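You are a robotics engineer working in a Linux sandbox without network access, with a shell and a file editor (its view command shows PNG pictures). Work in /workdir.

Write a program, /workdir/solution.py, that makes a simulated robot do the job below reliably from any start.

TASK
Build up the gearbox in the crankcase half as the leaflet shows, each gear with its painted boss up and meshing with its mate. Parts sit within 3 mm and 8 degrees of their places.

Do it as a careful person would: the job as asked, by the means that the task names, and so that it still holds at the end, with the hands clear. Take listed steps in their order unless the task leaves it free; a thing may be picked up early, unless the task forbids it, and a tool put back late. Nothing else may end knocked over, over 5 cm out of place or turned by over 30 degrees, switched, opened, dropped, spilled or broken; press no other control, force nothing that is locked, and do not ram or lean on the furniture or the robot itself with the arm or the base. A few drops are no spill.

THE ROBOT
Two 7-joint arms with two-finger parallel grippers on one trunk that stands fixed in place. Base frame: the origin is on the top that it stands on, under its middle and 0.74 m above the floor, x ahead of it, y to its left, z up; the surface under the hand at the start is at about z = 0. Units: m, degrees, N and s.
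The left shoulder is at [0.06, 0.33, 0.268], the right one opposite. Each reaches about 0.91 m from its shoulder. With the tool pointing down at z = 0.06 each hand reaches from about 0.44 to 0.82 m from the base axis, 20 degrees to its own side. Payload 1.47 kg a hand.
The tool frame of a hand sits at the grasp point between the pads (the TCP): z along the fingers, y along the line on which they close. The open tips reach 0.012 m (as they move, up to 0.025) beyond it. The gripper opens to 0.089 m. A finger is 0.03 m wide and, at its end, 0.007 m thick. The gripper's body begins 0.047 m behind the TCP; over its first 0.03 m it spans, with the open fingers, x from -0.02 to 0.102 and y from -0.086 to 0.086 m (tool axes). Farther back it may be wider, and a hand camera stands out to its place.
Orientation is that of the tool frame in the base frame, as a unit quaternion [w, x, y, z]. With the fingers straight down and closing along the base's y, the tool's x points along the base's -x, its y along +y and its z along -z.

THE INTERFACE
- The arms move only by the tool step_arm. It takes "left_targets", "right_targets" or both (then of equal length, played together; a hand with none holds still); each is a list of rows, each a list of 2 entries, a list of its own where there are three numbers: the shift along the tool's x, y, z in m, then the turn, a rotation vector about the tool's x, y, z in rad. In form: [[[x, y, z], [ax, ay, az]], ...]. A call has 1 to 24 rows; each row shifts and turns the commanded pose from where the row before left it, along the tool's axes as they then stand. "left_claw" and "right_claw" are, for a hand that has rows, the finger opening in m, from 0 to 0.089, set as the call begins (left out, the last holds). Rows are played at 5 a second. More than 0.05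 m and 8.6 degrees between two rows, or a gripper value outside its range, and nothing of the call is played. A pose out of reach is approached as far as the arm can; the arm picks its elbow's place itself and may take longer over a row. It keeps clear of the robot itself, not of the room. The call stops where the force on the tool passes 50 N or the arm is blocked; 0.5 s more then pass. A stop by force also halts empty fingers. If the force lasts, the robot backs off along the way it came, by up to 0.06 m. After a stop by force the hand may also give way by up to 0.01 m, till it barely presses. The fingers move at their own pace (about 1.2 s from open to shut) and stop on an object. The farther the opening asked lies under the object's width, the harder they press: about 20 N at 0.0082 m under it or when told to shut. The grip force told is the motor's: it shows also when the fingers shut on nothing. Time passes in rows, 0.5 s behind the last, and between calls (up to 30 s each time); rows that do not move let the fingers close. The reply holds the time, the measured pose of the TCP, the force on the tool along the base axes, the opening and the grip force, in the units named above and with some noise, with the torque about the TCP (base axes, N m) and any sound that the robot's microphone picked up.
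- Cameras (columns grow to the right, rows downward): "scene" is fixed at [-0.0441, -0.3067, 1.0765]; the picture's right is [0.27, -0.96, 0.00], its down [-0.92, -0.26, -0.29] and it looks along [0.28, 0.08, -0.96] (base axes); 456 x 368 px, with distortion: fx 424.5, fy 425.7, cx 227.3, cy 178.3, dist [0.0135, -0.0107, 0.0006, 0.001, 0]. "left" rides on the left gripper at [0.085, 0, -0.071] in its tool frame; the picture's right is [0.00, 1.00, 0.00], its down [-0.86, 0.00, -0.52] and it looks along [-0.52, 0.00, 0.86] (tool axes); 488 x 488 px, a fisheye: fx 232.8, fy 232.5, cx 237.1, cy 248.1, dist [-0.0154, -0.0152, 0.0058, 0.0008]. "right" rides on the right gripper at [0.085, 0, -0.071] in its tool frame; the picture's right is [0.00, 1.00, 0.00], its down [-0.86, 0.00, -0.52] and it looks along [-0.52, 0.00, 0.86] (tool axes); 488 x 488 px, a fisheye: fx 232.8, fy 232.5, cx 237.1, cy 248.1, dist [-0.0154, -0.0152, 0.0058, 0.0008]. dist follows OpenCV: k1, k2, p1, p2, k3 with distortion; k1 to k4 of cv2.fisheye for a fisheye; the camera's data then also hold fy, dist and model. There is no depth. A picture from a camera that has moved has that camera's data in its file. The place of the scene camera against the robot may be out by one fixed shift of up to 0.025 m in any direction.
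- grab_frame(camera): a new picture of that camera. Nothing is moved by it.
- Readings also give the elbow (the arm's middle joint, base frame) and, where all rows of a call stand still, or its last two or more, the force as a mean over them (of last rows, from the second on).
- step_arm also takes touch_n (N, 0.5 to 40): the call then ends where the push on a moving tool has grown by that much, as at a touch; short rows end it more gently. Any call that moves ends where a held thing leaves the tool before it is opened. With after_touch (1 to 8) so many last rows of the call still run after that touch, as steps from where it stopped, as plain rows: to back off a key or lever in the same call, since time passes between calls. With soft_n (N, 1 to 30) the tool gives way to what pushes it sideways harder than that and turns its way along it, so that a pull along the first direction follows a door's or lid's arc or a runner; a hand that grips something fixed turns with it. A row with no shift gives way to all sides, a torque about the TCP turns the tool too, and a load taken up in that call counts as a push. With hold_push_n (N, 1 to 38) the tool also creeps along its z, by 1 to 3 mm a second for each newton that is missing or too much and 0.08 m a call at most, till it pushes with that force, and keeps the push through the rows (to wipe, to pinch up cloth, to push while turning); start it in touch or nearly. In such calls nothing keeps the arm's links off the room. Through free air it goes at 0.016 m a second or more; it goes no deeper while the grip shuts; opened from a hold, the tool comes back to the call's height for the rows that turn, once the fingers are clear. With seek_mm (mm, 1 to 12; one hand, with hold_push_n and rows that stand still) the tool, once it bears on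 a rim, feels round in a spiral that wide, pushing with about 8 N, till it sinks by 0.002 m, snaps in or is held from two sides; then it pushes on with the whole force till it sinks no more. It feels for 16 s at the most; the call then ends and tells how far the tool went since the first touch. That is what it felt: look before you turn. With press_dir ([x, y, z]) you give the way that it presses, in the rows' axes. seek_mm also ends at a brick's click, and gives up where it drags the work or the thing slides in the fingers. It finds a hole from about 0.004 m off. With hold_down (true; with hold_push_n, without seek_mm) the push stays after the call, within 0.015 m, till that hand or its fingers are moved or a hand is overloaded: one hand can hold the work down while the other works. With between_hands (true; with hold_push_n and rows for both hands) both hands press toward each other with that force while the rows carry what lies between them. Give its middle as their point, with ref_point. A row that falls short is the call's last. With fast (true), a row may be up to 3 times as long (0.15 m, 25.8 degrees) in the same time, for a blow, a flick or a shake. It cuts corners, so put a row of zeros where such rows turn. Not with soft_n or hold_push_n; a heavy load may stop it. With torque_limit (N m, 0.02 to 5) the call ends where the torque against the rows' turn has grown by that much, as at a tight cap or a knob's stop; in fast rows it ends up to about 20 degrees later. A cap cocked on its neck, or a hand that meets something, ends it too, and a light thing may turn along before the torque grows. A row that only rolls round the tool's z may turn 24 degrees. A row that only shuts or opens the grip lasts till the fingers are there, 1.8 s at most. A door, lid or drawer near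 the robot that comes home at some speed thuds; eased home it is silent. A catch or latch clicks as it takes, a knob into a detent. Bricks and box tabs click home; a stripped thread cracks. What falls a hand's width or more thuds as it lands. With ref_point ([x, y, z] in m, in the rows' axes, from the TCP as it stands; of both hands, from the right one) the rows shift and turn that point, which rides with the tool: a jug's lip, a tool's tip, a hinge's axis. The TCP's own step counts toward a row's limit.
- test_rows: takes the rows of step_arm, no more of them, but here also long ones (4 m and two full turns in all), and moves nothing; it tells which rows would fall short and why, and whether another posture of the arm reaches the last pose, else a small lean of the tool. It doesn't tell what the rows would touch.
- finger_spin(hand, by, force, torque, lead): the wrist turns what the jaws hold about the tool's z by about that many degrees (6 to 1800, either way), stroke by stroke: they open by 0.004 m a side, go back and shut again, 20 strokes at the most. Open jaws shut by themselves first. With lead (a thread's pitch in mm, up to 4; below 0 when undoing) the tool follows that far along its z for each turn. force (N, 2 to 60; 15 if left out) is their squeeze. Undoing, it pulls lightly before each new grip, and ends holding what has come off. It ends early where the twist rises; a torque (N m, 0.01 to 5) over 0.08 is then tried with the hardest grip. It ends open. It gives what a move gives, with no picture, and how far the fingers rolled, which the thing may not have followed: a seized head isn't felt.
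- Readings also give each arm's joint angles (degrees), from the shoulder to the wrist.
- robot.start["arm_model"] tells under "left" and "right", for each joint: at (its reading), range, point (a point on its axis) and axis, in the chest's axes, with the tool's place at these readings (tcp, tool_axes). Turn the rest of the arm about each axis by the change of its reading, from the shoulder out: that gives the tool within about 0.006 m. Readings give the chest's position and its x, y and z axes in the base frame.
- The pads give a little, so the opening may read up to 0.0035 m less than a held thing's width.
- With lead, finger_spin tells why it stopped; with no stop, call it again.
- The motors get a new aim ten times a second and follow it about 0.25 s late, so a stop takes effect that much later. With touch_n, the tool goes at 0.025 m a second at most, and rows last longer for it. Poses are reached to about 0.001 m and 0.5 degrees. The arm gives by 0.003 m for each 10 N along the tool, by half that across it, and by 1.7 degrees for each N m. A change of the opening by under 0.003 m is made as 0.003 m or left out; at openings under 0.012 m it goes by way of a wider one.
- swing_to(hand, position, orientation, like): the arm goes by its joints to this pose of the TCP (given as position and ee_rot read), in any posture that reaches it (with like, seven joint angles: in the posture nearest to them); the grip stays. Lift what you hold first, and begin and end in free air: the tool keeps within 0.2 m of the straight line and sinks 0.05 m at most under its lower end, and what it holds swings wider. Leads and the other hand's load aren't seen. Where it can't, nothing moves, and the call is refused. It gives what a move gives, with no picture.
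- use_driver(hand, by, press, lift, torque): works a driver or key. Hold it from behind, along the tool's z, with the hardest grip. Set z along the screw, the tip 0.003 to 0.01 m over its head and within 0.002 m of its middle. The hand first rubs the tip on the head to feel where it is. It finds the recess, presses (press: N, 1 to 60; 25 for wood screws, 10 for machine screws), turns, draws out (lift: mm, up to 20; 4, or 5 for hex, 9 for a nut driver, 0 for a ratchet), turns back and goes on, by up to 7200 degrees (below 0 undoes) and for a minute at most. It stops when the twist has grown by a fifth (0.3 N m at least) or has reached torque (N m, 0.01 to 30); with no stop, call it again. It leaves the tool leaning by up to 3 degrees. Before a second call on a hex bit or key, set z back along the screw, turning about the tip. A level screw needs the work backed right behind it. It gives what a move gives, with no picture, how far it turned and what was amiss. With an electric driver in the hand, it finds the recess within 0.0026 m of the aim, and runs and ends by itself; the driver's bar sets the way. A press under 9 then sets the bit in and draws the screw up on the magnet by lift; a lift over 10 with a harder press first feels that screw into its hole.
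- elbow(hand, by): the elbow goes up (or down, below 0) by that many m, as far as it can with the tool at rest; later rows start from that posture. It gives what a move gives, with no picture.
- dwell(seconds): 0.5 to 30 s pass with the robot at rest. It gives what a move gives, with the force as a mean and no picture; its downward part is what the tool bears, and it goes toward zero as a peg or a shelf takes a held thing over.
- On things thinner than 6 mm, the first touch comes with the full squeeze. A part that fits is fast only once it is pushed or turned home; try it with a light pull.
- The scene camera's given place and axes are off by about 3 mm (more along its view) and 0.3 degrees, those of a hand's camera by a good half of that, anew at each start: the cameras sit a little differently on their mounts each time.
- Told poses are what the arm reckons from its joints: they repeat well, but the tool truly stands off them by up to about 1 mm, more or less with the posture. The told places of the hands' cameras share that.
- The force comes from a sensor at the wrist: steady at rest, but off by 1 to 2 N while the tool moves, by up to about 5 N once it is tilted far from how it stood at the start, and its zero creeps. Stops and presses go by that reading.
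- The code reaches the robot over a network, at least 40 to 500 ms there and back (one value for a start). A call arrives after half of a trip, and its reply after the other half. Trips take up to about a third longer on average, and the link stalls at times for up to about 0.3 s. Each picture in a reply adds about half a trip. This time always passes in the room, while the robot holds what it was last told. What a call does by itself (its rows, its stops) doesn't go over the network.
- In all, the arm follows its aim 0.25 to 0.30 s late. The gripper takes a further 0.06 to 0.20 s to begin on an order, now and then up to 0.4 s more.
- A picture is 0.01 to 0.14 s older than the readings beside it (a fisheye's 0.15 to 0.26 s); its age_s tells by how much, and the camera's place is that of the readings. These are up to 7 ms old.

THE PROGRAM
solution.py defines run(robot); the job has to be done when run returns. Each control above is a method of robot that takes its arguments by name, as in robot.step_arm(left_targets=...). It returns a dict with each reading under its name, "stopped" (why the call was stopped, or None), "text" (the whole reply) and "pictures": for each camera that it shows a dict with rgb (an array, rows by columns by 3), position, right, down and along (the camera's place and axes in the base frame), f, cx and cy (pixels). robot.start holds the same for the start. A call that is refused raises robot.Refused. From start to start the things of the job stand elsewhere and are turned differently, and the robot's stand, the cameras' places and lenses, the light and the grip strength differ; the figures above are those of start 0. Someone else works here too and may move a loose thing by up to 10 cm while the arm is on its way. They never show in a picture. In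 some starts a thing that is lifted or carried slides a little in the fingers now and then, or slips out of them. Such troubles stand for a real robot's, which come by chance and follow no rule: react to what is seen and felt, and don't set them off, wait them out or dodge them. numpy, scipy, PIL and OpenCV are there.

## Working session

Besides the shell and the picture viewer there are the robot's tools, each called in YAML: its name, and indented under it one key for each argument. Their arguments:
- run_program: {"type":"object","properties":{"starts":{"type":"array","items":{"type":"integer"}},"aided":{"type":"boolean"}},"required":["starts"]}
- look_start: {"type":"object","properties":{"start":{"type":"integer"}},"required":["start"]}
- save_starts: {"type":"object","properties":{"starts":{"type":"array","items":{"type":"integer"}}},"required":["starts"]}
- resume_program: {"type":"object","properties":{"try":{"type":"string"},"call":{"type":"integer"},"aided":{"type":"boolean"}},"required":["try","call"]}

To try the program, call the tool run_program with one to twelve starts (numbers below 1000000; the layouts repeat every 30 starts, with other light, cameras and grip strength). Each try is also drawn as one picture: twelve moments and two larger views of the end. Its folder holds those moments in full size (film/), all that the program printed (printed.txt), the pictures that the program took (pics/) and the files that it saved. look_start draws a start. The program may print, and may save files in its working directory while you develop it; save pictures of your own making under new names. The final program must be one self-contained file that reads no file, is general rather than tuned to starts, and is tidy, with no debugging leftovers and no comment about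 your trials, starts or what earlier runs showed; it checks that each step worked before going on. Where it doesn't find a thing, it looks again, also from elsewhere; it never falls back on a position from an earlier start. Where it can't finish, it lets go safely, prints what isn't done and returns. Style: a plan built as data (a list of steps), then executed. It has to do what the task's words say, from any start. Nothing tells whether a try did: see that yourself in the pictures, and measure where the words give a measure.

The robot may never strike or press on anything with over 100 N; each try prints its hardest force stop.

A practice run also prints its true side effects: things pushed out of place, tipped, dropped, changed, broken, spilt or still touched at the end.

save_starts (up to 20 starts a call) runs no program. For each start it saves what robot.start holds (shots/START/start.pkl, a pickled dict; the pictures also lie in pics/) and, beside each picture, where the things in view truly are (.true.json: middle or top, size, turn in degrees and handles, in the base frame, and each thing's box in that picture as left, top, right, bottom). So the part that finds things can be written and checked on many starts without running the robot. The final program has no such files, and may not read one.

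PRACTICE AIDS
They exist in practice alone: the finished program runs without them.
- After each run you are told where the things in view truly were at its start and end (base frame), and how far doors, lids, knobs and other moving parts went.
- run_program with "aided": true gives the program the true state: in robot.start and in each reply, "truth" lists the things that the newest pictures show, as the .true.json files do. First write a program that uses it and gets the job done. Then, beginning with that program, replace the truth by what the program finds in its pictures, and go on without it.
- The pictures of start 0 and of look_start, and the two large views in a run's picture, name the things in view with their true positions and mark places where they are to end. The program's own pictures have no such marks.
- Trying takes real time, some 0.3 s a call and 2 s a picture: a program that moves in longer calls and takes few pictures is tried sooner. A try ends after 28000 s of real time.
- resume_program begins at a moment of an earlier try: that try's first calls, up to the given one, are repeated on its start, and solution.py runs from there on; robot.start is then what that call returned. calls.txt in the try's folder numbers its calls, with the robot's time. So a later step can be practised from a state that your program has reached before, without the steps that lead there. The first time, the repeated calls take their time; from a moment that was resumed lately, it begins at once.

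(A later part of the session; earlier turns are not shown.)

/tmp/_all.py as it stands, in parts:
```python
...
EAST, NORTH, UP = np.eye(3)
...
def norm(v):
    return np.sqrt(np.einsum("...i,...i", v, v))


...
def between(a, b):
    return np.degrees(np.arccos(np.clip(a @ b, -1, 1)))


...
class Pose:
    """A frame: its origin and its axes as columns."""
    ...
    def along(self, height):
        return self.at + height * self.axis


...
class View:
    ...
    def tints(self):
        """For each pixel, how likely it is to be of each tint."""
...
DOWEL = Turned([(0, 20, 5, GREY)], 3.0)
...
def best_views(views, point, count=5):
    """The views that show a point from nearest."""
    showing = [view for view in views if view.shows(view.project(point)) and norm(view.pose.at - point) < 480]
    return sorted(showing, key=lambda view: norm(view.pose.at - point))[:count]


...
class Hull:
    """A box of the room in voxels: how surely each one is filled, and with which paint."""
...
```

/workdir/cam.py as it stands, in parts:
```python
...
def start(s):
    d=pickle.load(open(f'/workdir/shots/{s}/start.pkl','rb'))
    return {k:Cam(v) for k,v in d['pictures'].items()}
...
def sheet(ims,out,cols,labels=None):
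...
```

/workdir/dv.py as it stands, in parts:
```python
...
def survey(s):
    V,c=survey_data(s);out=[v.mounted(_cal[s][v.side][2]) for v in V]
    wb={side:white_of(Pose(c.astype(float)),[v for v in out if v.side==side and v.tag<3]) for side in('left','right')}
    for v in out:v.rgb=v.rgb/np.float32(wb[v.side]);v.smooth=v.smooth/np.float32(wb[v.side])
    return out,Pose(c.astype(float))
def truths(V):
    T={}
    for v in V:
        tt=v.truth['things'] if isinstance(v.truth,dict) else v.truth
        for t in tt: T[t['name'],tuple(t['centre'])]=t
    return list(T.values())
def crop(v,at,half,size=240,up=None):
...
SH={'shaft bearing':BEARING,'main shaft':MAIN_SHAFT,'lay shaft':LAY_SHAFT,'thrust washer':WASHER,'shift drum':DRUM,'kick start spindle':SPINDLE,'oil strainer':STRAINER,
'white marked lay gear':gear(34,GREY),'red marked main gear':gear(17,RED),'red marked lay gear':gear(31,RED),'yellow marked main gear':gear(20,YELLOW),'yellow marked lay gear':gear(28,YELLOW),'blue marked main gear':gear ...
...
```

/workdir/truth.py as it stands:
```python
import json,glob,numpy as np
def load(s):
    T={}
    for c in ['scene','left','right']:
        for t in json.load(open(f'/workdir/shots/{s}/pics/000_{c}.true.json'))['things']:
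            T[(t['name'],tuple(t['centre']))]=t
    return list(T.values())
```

View /workdir/v/a.png

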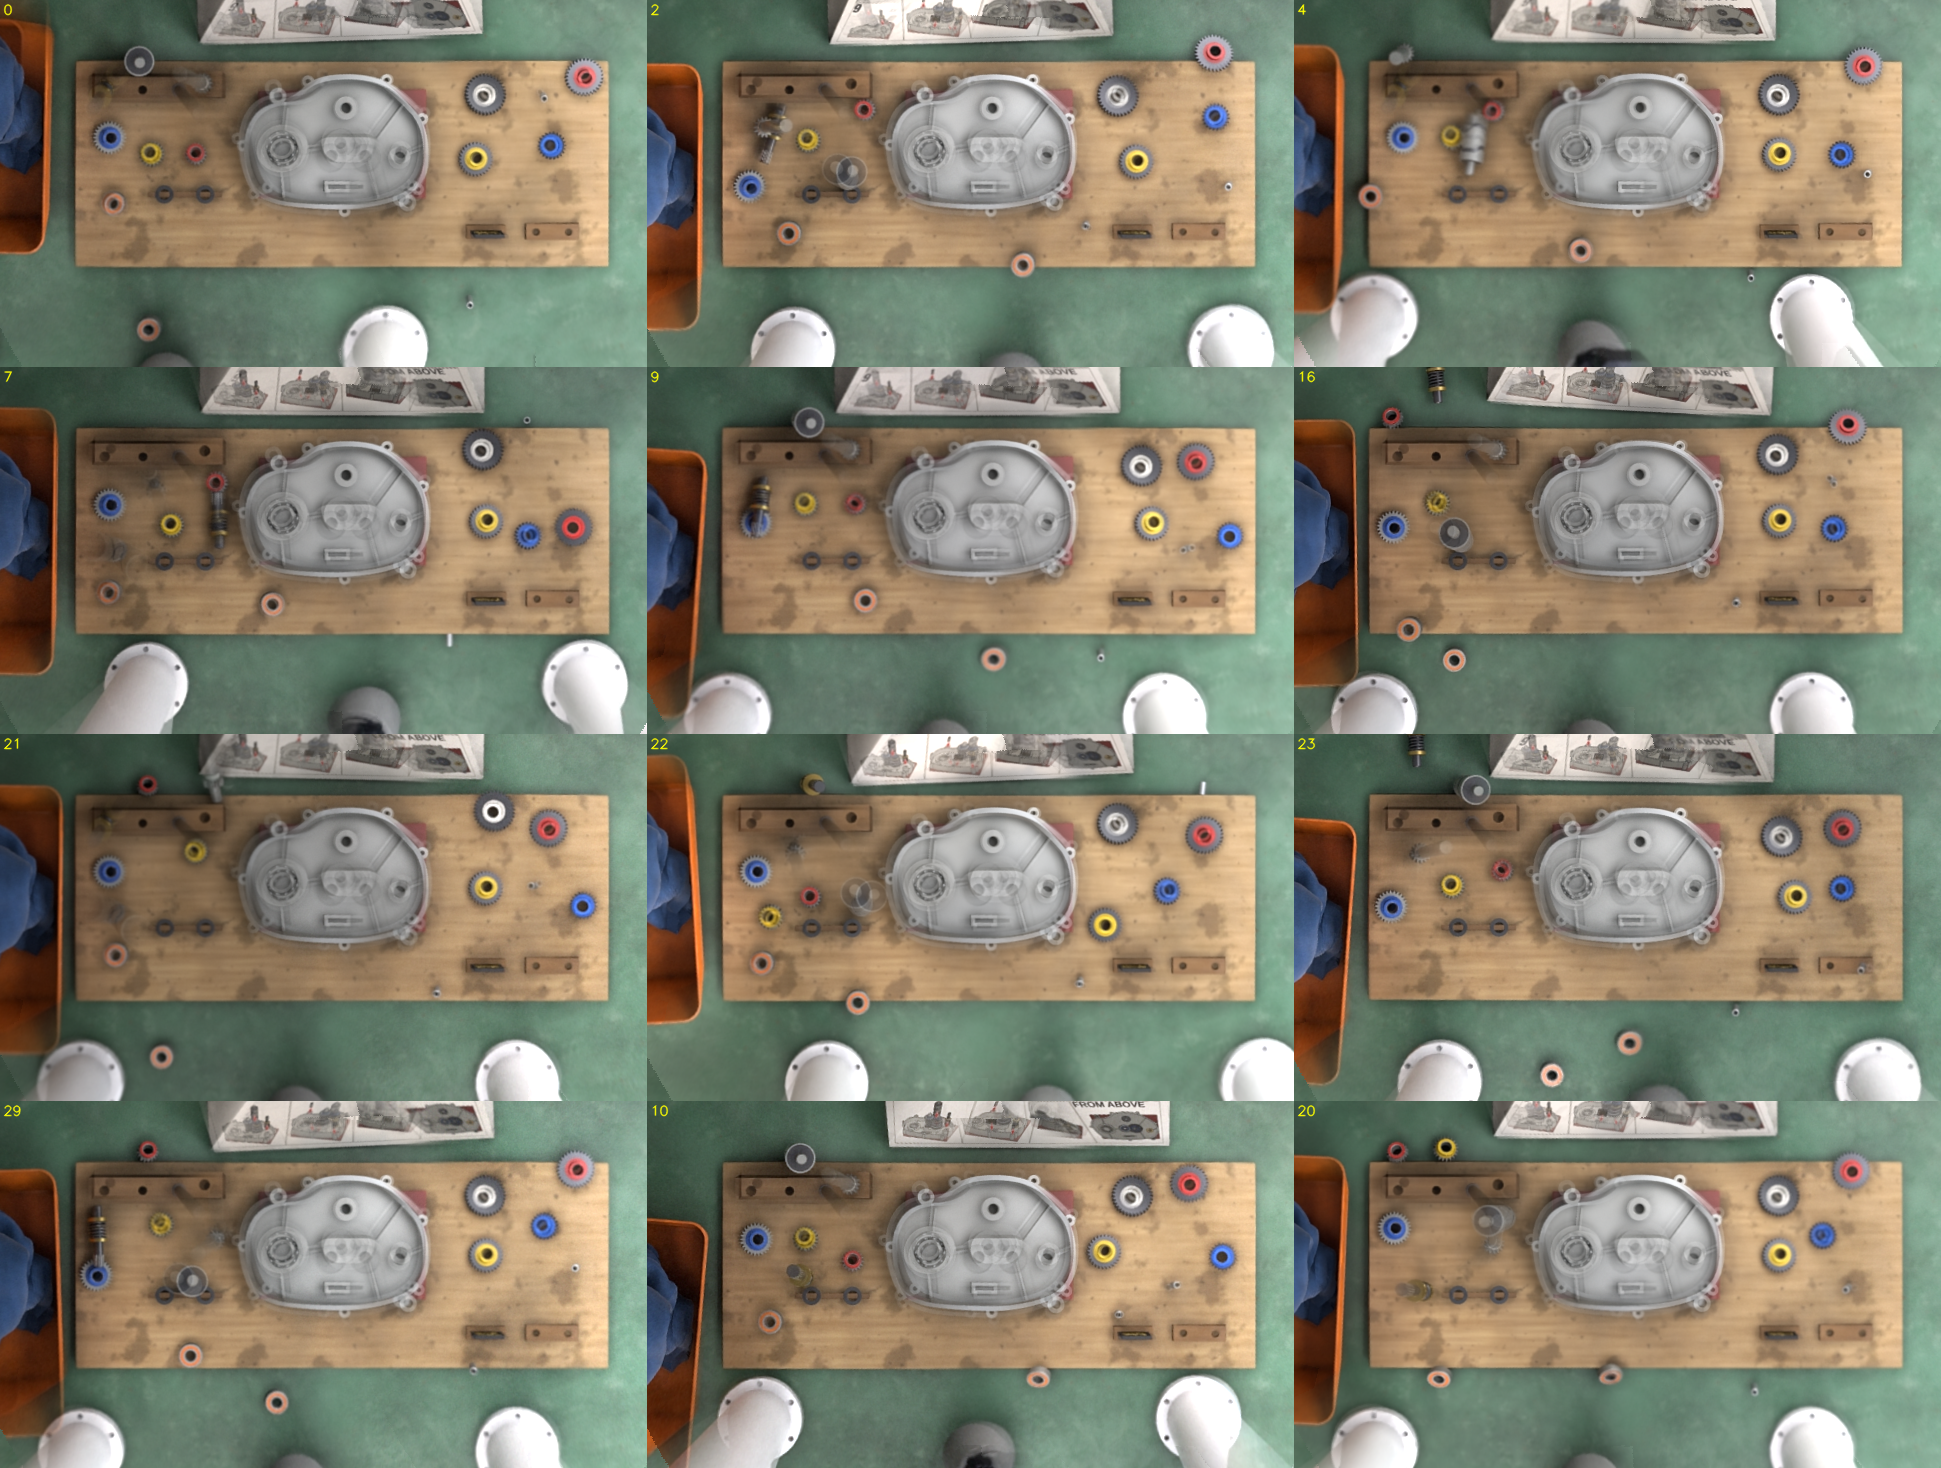

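```bash
cd /workdir && export OMP_NUM_THREADS=1 OPENBLAS_NUM_THREADS=1 && python - <<'EOF'
from dv import *
SH['dowel']=DOWEL
R=pickle.load(open('find.pkl','rb'))
for name in ['main shaft','lay shaft','oil strainer','kick start spindle','thrust washer']:
    sh=SH[name];print(name)
    for s in list(R)[:30:3]+([2,7,29] if 'kick' in name else []):
        _,C,tt=[o for o in R[s][0] if o[0]==name][0]
        for t in tt:
            c=1000*np.array(t['centre'])
            C2=sorted([(norm(Pose(a,x).along(sh.height/2)-c),sc,Pose(a,x)) for a,x,sc,g in C],key=lambda c:c[0])
            if C2:d,sc,p=C2[0];print('  ',s,t['foot_top_z'],t['tilt'],'best near',p.along(sh.height/2)-c,round(between(p.axis,UP)),round(sc,2),'top',round(max(c[1] for c in C2),2))
EOF
```

```text
main shaft
   0 [0.013, 0.116] 0 best near [ 76.82 -15.57 -10.35] 29 0.4 top 0.47
   3 [0.012, 0.115] 0 best near [-0.33 -1.21  3.02] 0 0.66 top 0.66
   6 [0.0, 0.103] 0 best near [-218.37 -347.6    18.19] 3 0.47 top 0.47
   9 [0.013, 0.116] 0 best near [100.16  21.47  -1.75] 9 0.39 top 0.45
   12 [0.0, 0.103] 0 best near [-0.62 -0.38  4.72] 1 0.6 top 0.6
   15 [0.013, 0.116] 0 best near [-166.94 -296.51    5.6 ] 4 0.47 top 0.47
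   18 [0.0, 0.103] 0 best near [ 0.24 -1.15 -0.08] 0 0.64 top 0.64
   21 [0.003, 0.098] 49 best near [  5.64 -17.82   7.64] 48 0.39 top 0.48
   24 [0.013, 0.116] 0 best near [-167.27 -297.11    5.38] 3 0.48 top 0.48
   27 [0.012, 0.115] 0 best near [-0.38 -0.43  1.94] 0 0.63 top 0.63
lay shaft
   0 [0.013, 0.116] 0 best near [ 0.22 -0.7   2.38] 1 0.65 top 0.65
   3 [0.013, 0.116] 0 best near [ 35.2  112.85   6.94] 1 0.62 top 0.62
   6 [0.013, 0.116] 0 best near [-418.96 -599.84  -15.44] 4 0.41 top 0.41
   9 [0.013, 0.116] 0 best near [ 1.32 -0.75 -1.87] 0 0.63 top 0.63
   12 [0.013, 0.116] 0 best near [54.26 18.7  -1.4 ] 2 0.56 top 0.63
   15 [0.013, 0.116] 0 best near [-336.1    20.63    5.09] 6 0.36 top 0.36
   18 [0.013, 0.116] 0 best near [54.92 42.93 -1.26] 5 0.6 top 0.63
   21 [0.013, 0.116] 0 best near [-334.04  118.2     6.02] 4 0.39 top 0.39
   24 [0.013, 0.116] 0 best near [-415.38 -349.77    5.03] 4 0.34 top 0.34
   27 [0.013, 0.116] 0 best near [-0.08 -0.62  1.59] 1 0.63 top 0.63
oil strainer
   0 [0.012, 0.046] 0 best near [115.35 491.31 -14.11] 8 0.3 top 0.46
   3 [0.012, 0.046] 0 best near [149.49 561.31 -12.86] 23 0.42 top 0.42
   6 [0.012, 0.046] 0 best near [ 31.51 640.22  -3.47] 17 0.33 top 0.37
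   9 [0.012, 0.046] 0 best near [112.53 -39.05 -12.09] 19 0.34 top 0.4
   12 [0.012, 0.046] 0 best near [116.09  -7.17 -12.84] 19 0.41 top 0.41
   15 [0.012, 0.046] 0 best near [-60.37 639.87   9.84] 6 0.33 top 0.33
   18 [0.012, 0.046] 0 best near [164.57 475.88 -12.27] 21 0.36 top 0.38
   21 [0.012, 0.046] 0 best near [167.81 434.27  -0.25] 23 0.37 top 0.37
   24 [0.012, 0.046] 0 best near [-40.06 640.11  -3.26] 8 0.36 top 0.37
   27 [0.012, 0.046] 0 best near [139.13 498.31 -12.  ] 16 0.35 top 0.35
kick start spindle
   0 [0.018, 0.106] 0 best near [ 0.56 -0.21  0.96] 0 0.59 top 0.59
   3 [0.012, 0.1] 0 best near [ 0.07 -0.26  3.51] 0 0.61 top 0.61
   6 [0.02, 0.108] 0 best near [-0.13  0.33 -0.77] 1 0.6 top 0.6
   9 [0.002, 0.063] 74 best near [  5.6  -65.67 -18.34] 95 0.34 top 0.4
   12 [0.018, 0.106] 0 best near [ 1.   -0.67  0.89] 1 0.58 top 0.58
   15 [0.012, 0.1] 0 best near [ 0.49 -0.85  3.16] 0 0.62 top 0.62
   18 [0.018, 0.106] 0 best near [ 0.36 -0.82  0.55] 1 0.62 top 0.62
   21 [0.018, 0.106] 0 best near [ -53.73 -136.27  -18.84] 11 0.41 top 0.41
   24 [0.012, 0.1] 0 best near [ 0.46 -0.99  3.79] 2 0.58 top 0.58
   27 [0.0, 0.088] 0 best near [-0.1  -0.08  0.89] 1 0.67 top 0.67
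   2 [0.009, 0.042] 90 best near [ -4.87 -58.2   -3.27] 89 0.3 top 0.4
   7 [0.006, 0.046] 89 best near [ 0.69 62.41 -8.62] 65 0.33 top 0.43
   29 [0.006, 0.046] 89 best near [18.57  0.86 -0.46] 91 0.53 top 0.53
thrust washer
   0 [0.02, 0.022] 0 best near [ 0.43  0.03 -0.7 ] 9 0.79 top 0.81
   0 [0.02, 0.022] 0 best near [ 0.19 -0.21  0.71] 2 0.81 top 0.81
   3 [0.02, 0.022] 0 best near [ 0.34 -0.16  0.42] 6 0.77 top 0.77
   3 [0.02, 0.022] 0 best near [ 0.02 -0.3   0.88] 3 0.72 top 0.77
   6 [0.02, 0.022] 0 best near [ 0.38  0.09 -0.57] 12 0.75 top 0.75
   6 [0.02, 0.022] 0 best near [  0.38 -62.91  -0.57] 12 0.75 top 0.75
   9 [0.02, 0.022] 0 best near [ 0.75 -0.81  0.33] 6 0.77 top 0.77
   9 [0.02, 0.022] 0 best near [ 0.85 -0.49 -0.32] 3 0.77 top 0.77
   12 [0.02, 0.022] 0 best near [ 0.51 -1.26  0.44] 5 0.68 top 0.8
   12 [0.02, 0.022] 0 best near [ 0.73 -0.94 -0.26] 5 0.8 top 0.8
   15 [0.02, 0.022] 0 best near [ 0.5  -0.11 -0.6 ] 7 0.78 top 0.8
   15 [0.02, 0.022] 0 best near [ 0.33 -0.16  0.29] 4 0.8 top 0.8
   18 [0.02, 0.022] 0 best near [ 0.53 -1.13  0.32] 7 0.77 top 0.77
   18 [0.02, 0.022] 0 best near [ 0.45 -1.1  -0.9 ] 4 0.72 top 0.77
   21 [0.02, 0.022] 0 best near [ 0.66 -0.73  0.31] 7 0.77 top 0.81
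   21 [0.02, 0.022] 0 best near [ 0.68 -0.83  0.49] 4 0.81 top 0.81
   24 [0.02, 0.022] 0 best near [ 0.17 -0.26 -0.78] 8 0.79 top 0.79
   24 [0.02, 0.022] 0 best near [  0.17 -60.26  -0.78] 8 0.79 top 0.79
   27 [0.02, 0.022] 0 best near [-0.32 -0.18 -0.5 ] 4 0.8 top 0.83
   27 [0.02, 0.022] 0 best near [-0.27 -0.6   0.47] 3 0.83 top 0.83
```

```bash
cd /workdir && export OMP_NUM_THREADS=1 OPENBLAS_NUM_THREADS=1 && cat > t_h.py <<'EOF'
from dv import *
ims=[];lab=[]
for s in map(int,sys.argv[1:]):
    V,c=survey(s);H=Hull(V,c.at+[-330,-480,0],c.at+[290,480,124])
    for z in (6,16,26,70):
        e=H.evidence[0,::-1,::-1,int(z/4)]
        ims.append(cv2.resize(np.repeat((np.clip(e,0,1)*255).astype(np.uint8)[...,None],3,2),None,fx=2,fy=2,interpolation=cv2.INTER_NEAREST));lab.append(f'{s} z{z}')
sheet(ims,'a',4,lab)
EOF
python t_h.py 0 6 7 21
```

```text
(no output)
```

View /workdir/v/a.png

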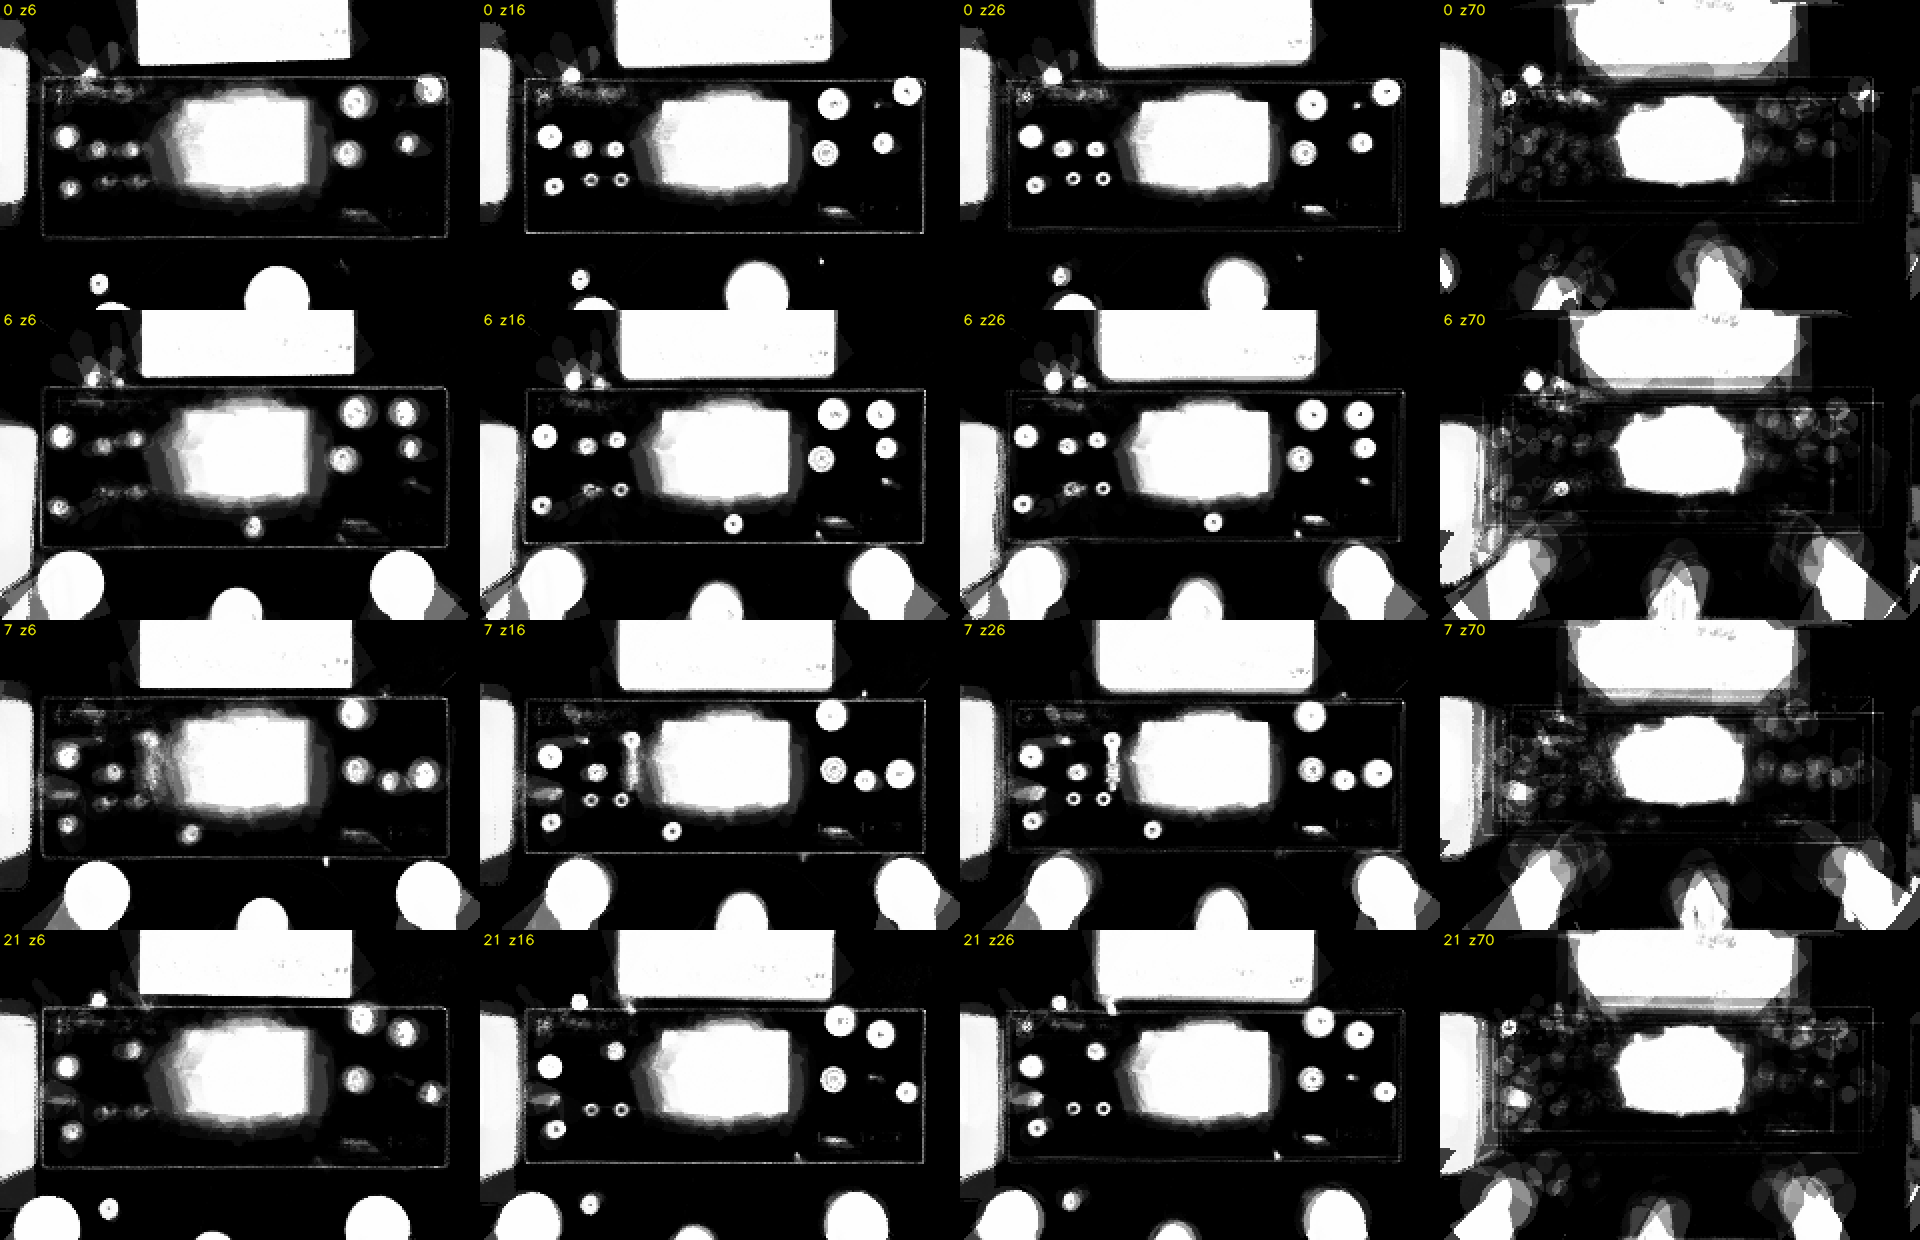

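```bash
cd /workdir && export OMP_NUM_THREADS=1 OPENBLAS_NUM_THREADS=1 && cat > t_c.py <<'EOF'
from dv import *
PAL=np.float32([(200,200,200),(255,0,0),(255,255,0),(0,0,255),(255,128,0),(0,60,0)])
ims=[]
def show(V,at,half):
    vs=best_views(V,at,5)
    for v in vs:
        im,_=crop(v,at,half,170);w=copy.copy(v);w.rgb=v.tints@PAL;im2,_=crop(w,at,half,170);ims.append(np.hstack([np.clip(im*1.4,0,255).astype(np.uint8),im2]))
    for _ in range(5-len(vs)):ims.append(np.zeros((170,340,3),np.uint8))
for s,name,h in ((6,'lay shaft',65),(7,'shift drum',60),(7,'kick start spindle',60),(21,'main shaft',65),(6,'oil strainer',35)):
    V,c=survey(s);t=[t for t in truths(V) if t['name']==name][0];show(V,1000*np.array(t['centre']),h)
V,c=survey(21);show(V,c.at+[-6,-302,22],25);show(V,c.at+[-167,-156,22],25)
sheet(ims,'a',5)
EOF
python t_c.py
```

```text
(no output)
```

View /workdir/v/a.png

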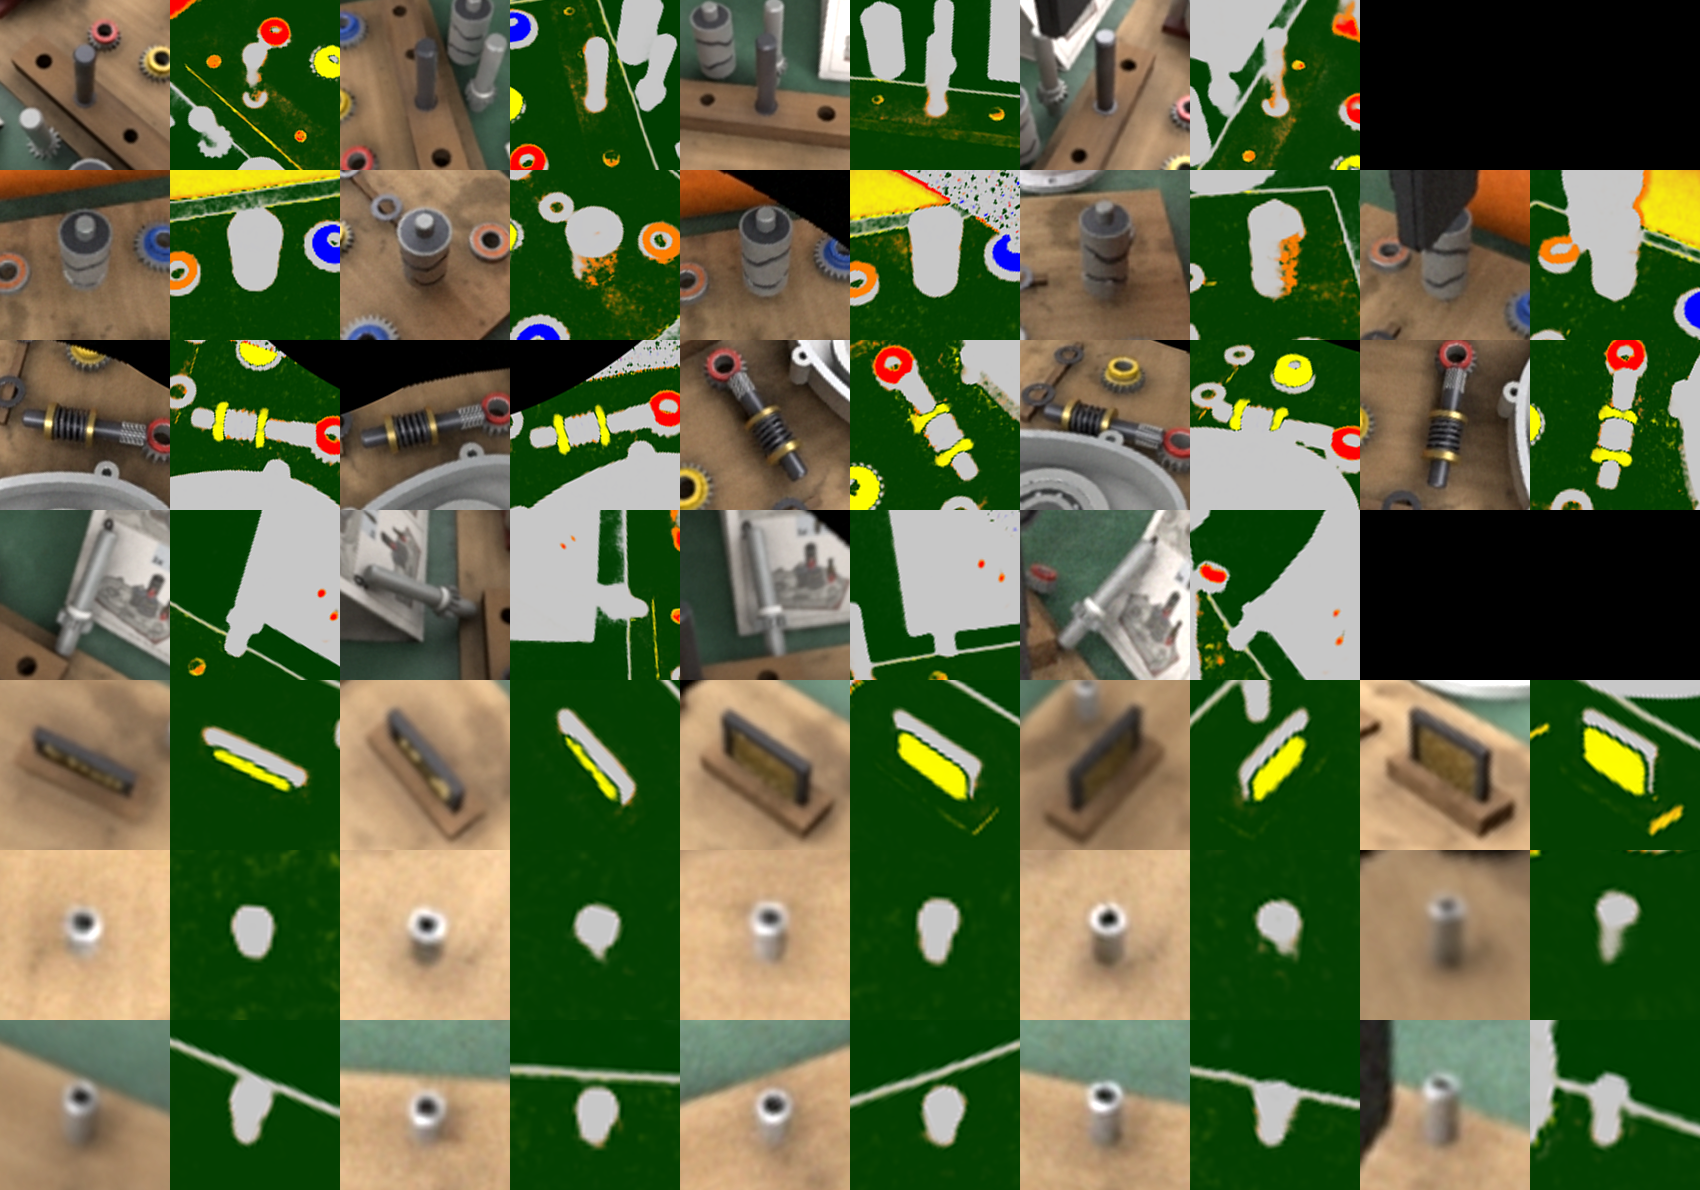

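```bash
cd /workdir && python - <<'EOF'
import pickle,numpy as np
np.set_printoptions(precision=3,suppress=True,linewidth=200)
d=pickle.load(open('shots/0/start.pkl','rb'))
for k,v in d['arm_model']['left'].items():print(k,np.array(v) if not isinstance(v,str) else v)
print([k for k in d if k not in('pictures','arm_model','text')])
for s in range(0,30,3):
    d=pickle.load(open(f'shots/{s}/start.pkl','rb'));print(s,d['left_position'],d['right_position'],d['left_joint angles'][6],d['right_joint angles'][6],d['chest position'],np.array(d['arm_model']['left']['point'][0]))
EOF
cat t_case.py | head -40; grep -h "" runs/01[0-3]_start*/printed.txt | head -30
```

```text
at [  44.38    3.59    4.36   99.49   -0.28   76.96 -131.17]
range [[-175.  175.]
 [-116.  118.]
 [-175.  175.]
 [  -3.  181.]
 [-175.  175.]
 [ -95.  178.]
 [-175.  175.]]
point [[ 0.06   0.33   0.   ]
 [ 0.06   0.33   0.   ]
 [ 0.073  0.317  0.292]
 [ 0.108  0.278  0.289]
 [ 0.339  0.014  0.287]
 [ 0.339  0.014  0.287]
 [ 0.389 -0.043  0.19 ]]
axis [[ 0.     0.    -1.   ]
 [ 0.699  0.715  0.   ]
 [-0.045  0.044 -0.998]
 [ 0.752  0.66  -0.005]
 [-0.642  0.733  0.226]
 [ 0.752  0.659  0.   ]
 [ 0.    -0.     1.   ]]
slides [False False False False False False False]
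tcp [ 0.389 -0.043  0.04 ]
tool_axes [[-1.    -0.001  0.   ]
 [-0.001  1.     0.   ]
 [-0.     0.    -1.   ]]
['stopped', 'time_s', 'left_position', 'left_ee_rot', 'left_contact_force', 'left_moment', 'left_finger_gap', 'left_finger_force', 'left_joint angles', 'left_elbow', 'right_position', 'right_ee_rot', 'right_contact_force', 'right_moment', 'right_finger_gap', 'right_finger_force', 'right_joint angles', 'right_elbow', 'chest position', 'chest axes']
0 [0.3895, -0.0432, 0.3083] [0.385, -0.4952, 0.3253] -131.2 141.4 [-0.0, 0.0001, 0.2681] [0.06 0.33 0.  ]
3 [0.3894, 0.0407, 0.3098] [0.3874, -0.2536, 0.3183] -139.8 -138.9 [-0.0001, 0.0001, 0.2681] [0.06 0.33 0.  ]
6 [0.4263, 0.1803, 0.2823] [0.4336, -0.1636, 0.2872] -153.9 -140.5 [-0.0001, -0.0, 0.2681] [0.06 0.33 0.  ]
9 [0.4634, -0.0065, 0.3368] [0.436, -0.4698, 0.2778] -138.9 148.3 [0.0001, 0.0, 0.2681] [0.06 0.33 0.  ]
12 [0.3898, 0.0381, 0.2795] [0.32, -0.2254, 0.3708] -139.6 -139.2 [0.0001, 0.0, 0.2679] [0.06 0.33 0.  ]
15 [0.4229, 0.1875, 0.2723] [0.4355, -0.1561, 0.2651] -154.4 -140.9 [-0.0001, -0.0002, 0.268] [0.06 0.33 0.  ]
18 [0.4629, 0.002, 0.3004] [0.3605, -0.2903, 0.3562] -139.2 -138.2 [0.0, -0.0001, 0.2682] [0.06 0.33 0.  ]
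21 [0.386, 0.0663, 0.2947] [0.339, -0.1962, 0.3487] -139.9 -137.6 [-0.0001, -0.0002, 0.2679] [0.06 0.33 0.  ]
24 [0.3547, 0.2973, 0.3654] [0.4631, -0.0028, 0.325] -140.7 -139.8 [0.0001, 0.0, 0.2679] [0.06 0.33 0.  ]
27 [0.463, 0.003, 0.3369] [0.4987, -0.4252, 0.3127] -139.5 163.3 [-0.0, 0.0002, 0.2679] [0.06 0.33 0.  ]
from dv import *
def startviews(s):
    d=pickle.load(open(f'/workdir/shots/{s}/start.pkl','rb'));V=[]
    for side in('left','right'):
        w,x,y,z=d[side+'_ee_rot']
        V.append(View(d['pictures'][side],Pose(1000*np.array(d[side+'_position']),Rotation.from_quat([x,y,z,w]).as_matrix()),1000*d[side+'_finger_gap']))
    return V
out={}
for s in range(30):
    t=time.time();V,c=survey_data(s)
    case,score=spot_case(startviews(s));o=[]
    out[s]={}
    for side in('left','right'):
        W=[v for v in V if v.side==side]
        m=np.zeros(9);m[6:]=np.mean([v.tool(CAMERA_IN_TOOL)-v.told.at for v in W],0)*[1,1,0]
        c2,m,q=fit_case(case,W[:3],m,[2,.25],(8,6,5,3,2,1.5,1.5))
        out[s][side]=(c2.at,c2.axes,m)
        o.append(f'{(c2.at-c)[:2]} {azimuth(c2.axes[:,0]):.2f} q{q:.2f}')
    print(s,f'{score:.2f}',(case.at-c)[:2],round(azimuth(case.axes[:,0])),*o,m[:6],f'{time.time()-t:.1f}')
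pickle.dump(out,open('cal.pkl','wb'))
0 0 0 {'stopped': None, 'text': 'every row is in reach', 'every row is in reach': ''}
0 0 90 {'stopped': None, 'text': 'every row is in reach', 'every row is in reach': ''}
-50 20 0 {'stopped': None, 'text': 'every row is in reach', 'every row is in reach': ''}
-80 20 0 {'stopped': None, 'text': 'right hand would fall short: row 5 (row 5: joint 2, 4 at its end (1 is at the shoulder); short by 0.011 m and 0.0 degrees; another posture of the arm reaches the last pose)', 'right hand would fall short': 'row 5 (row 5: joint 2, 4 at its end (1 is at the shoulder); short by 0.011 m and 0.0 degrees; another posture of the arm reaches the last pose)'}
-50 100 0 {'stopped': None, 'text': 'right hand would fall short: row 4, 5 (row 4: joint 2, 4 at its end (1 is at the shoulder); short by 0.031 m and 0.0 degrees; another posture of the arm reaches the last pose)', 'right hand would fall short': 'row 4, 5 (row 4: joint 2, 4 at its end (1 is at the shoulder); short by 0.031 m and 0.0 degrees; another posture of the arm reaches the last pose)'}
0 0 0 {'stopped': None, 'text': 'every row is in reach', 'every row is in reach': ''}
0 0 90 {'stopped': None, 'text': 'every row is in reach', 'every row is in reach': ''}
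-50 20 0 {'stopped': None, 'text': 'right hand would fall short: row 4, 5 (row 4: joint 2, 4 at its end (1 is at the shoulder); short by 0.041 m and 0.0 degrees; another posture of the arm reaches the last pose)', 'right hand would fall short': 'row 4, 5 (row 4: joint 2, 4 at its end (1 is at the shoulder); short by 0.041 m and 0.0 degrees; another posture of the arm reaches the last pose)'}
-80 20 0 {'stopped': None, 'text': "right hand would fall short: row 1, 2, 3, 4, 5 (row 1: the arm would meet the robot's body; short by 0.012 m and 0.0 degrees; no clear posture reaches the last pose from here; it does with the tool turned by [30.0, 0.0, 0.0] degrees about the base axes)", 'right hand would fall short': "row 1, 2, 3, 4, 5 (row 1: the arm would meet the robot's body; short by 0.012 m and 0.0 degrees; no clear posture reaches the last pose from here; it does with the tool turned by [30.0, 0.0, 0.0] degrees about the base axes)"}
-50 100 0 {'stopped': None, 'text': 'right hand would fall short: row 4, 5 (row 4: joint 2, 4 at its end (1 is at the shoulder); short by 0.036 m and 0.0 degrees; another posture of the arm reaches the last pose)', 'right hand would fall short': 'row 4, 5 (row 4: joint 2, 4 at its end (1 is at the shoulder); short by 0.036 m and 0.0 degrees; another posture of the arm reaches the last pose)'}
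left 3 None [ 22. -20.  -5.] [ -5.3 -87.8  21.1 166.3  21.7 100.7  26.9]
right 0 None [-5.  0. -2.] [ 58.3 -14.9  -6.2 139.1  -2.   55.7 -47.1]
```

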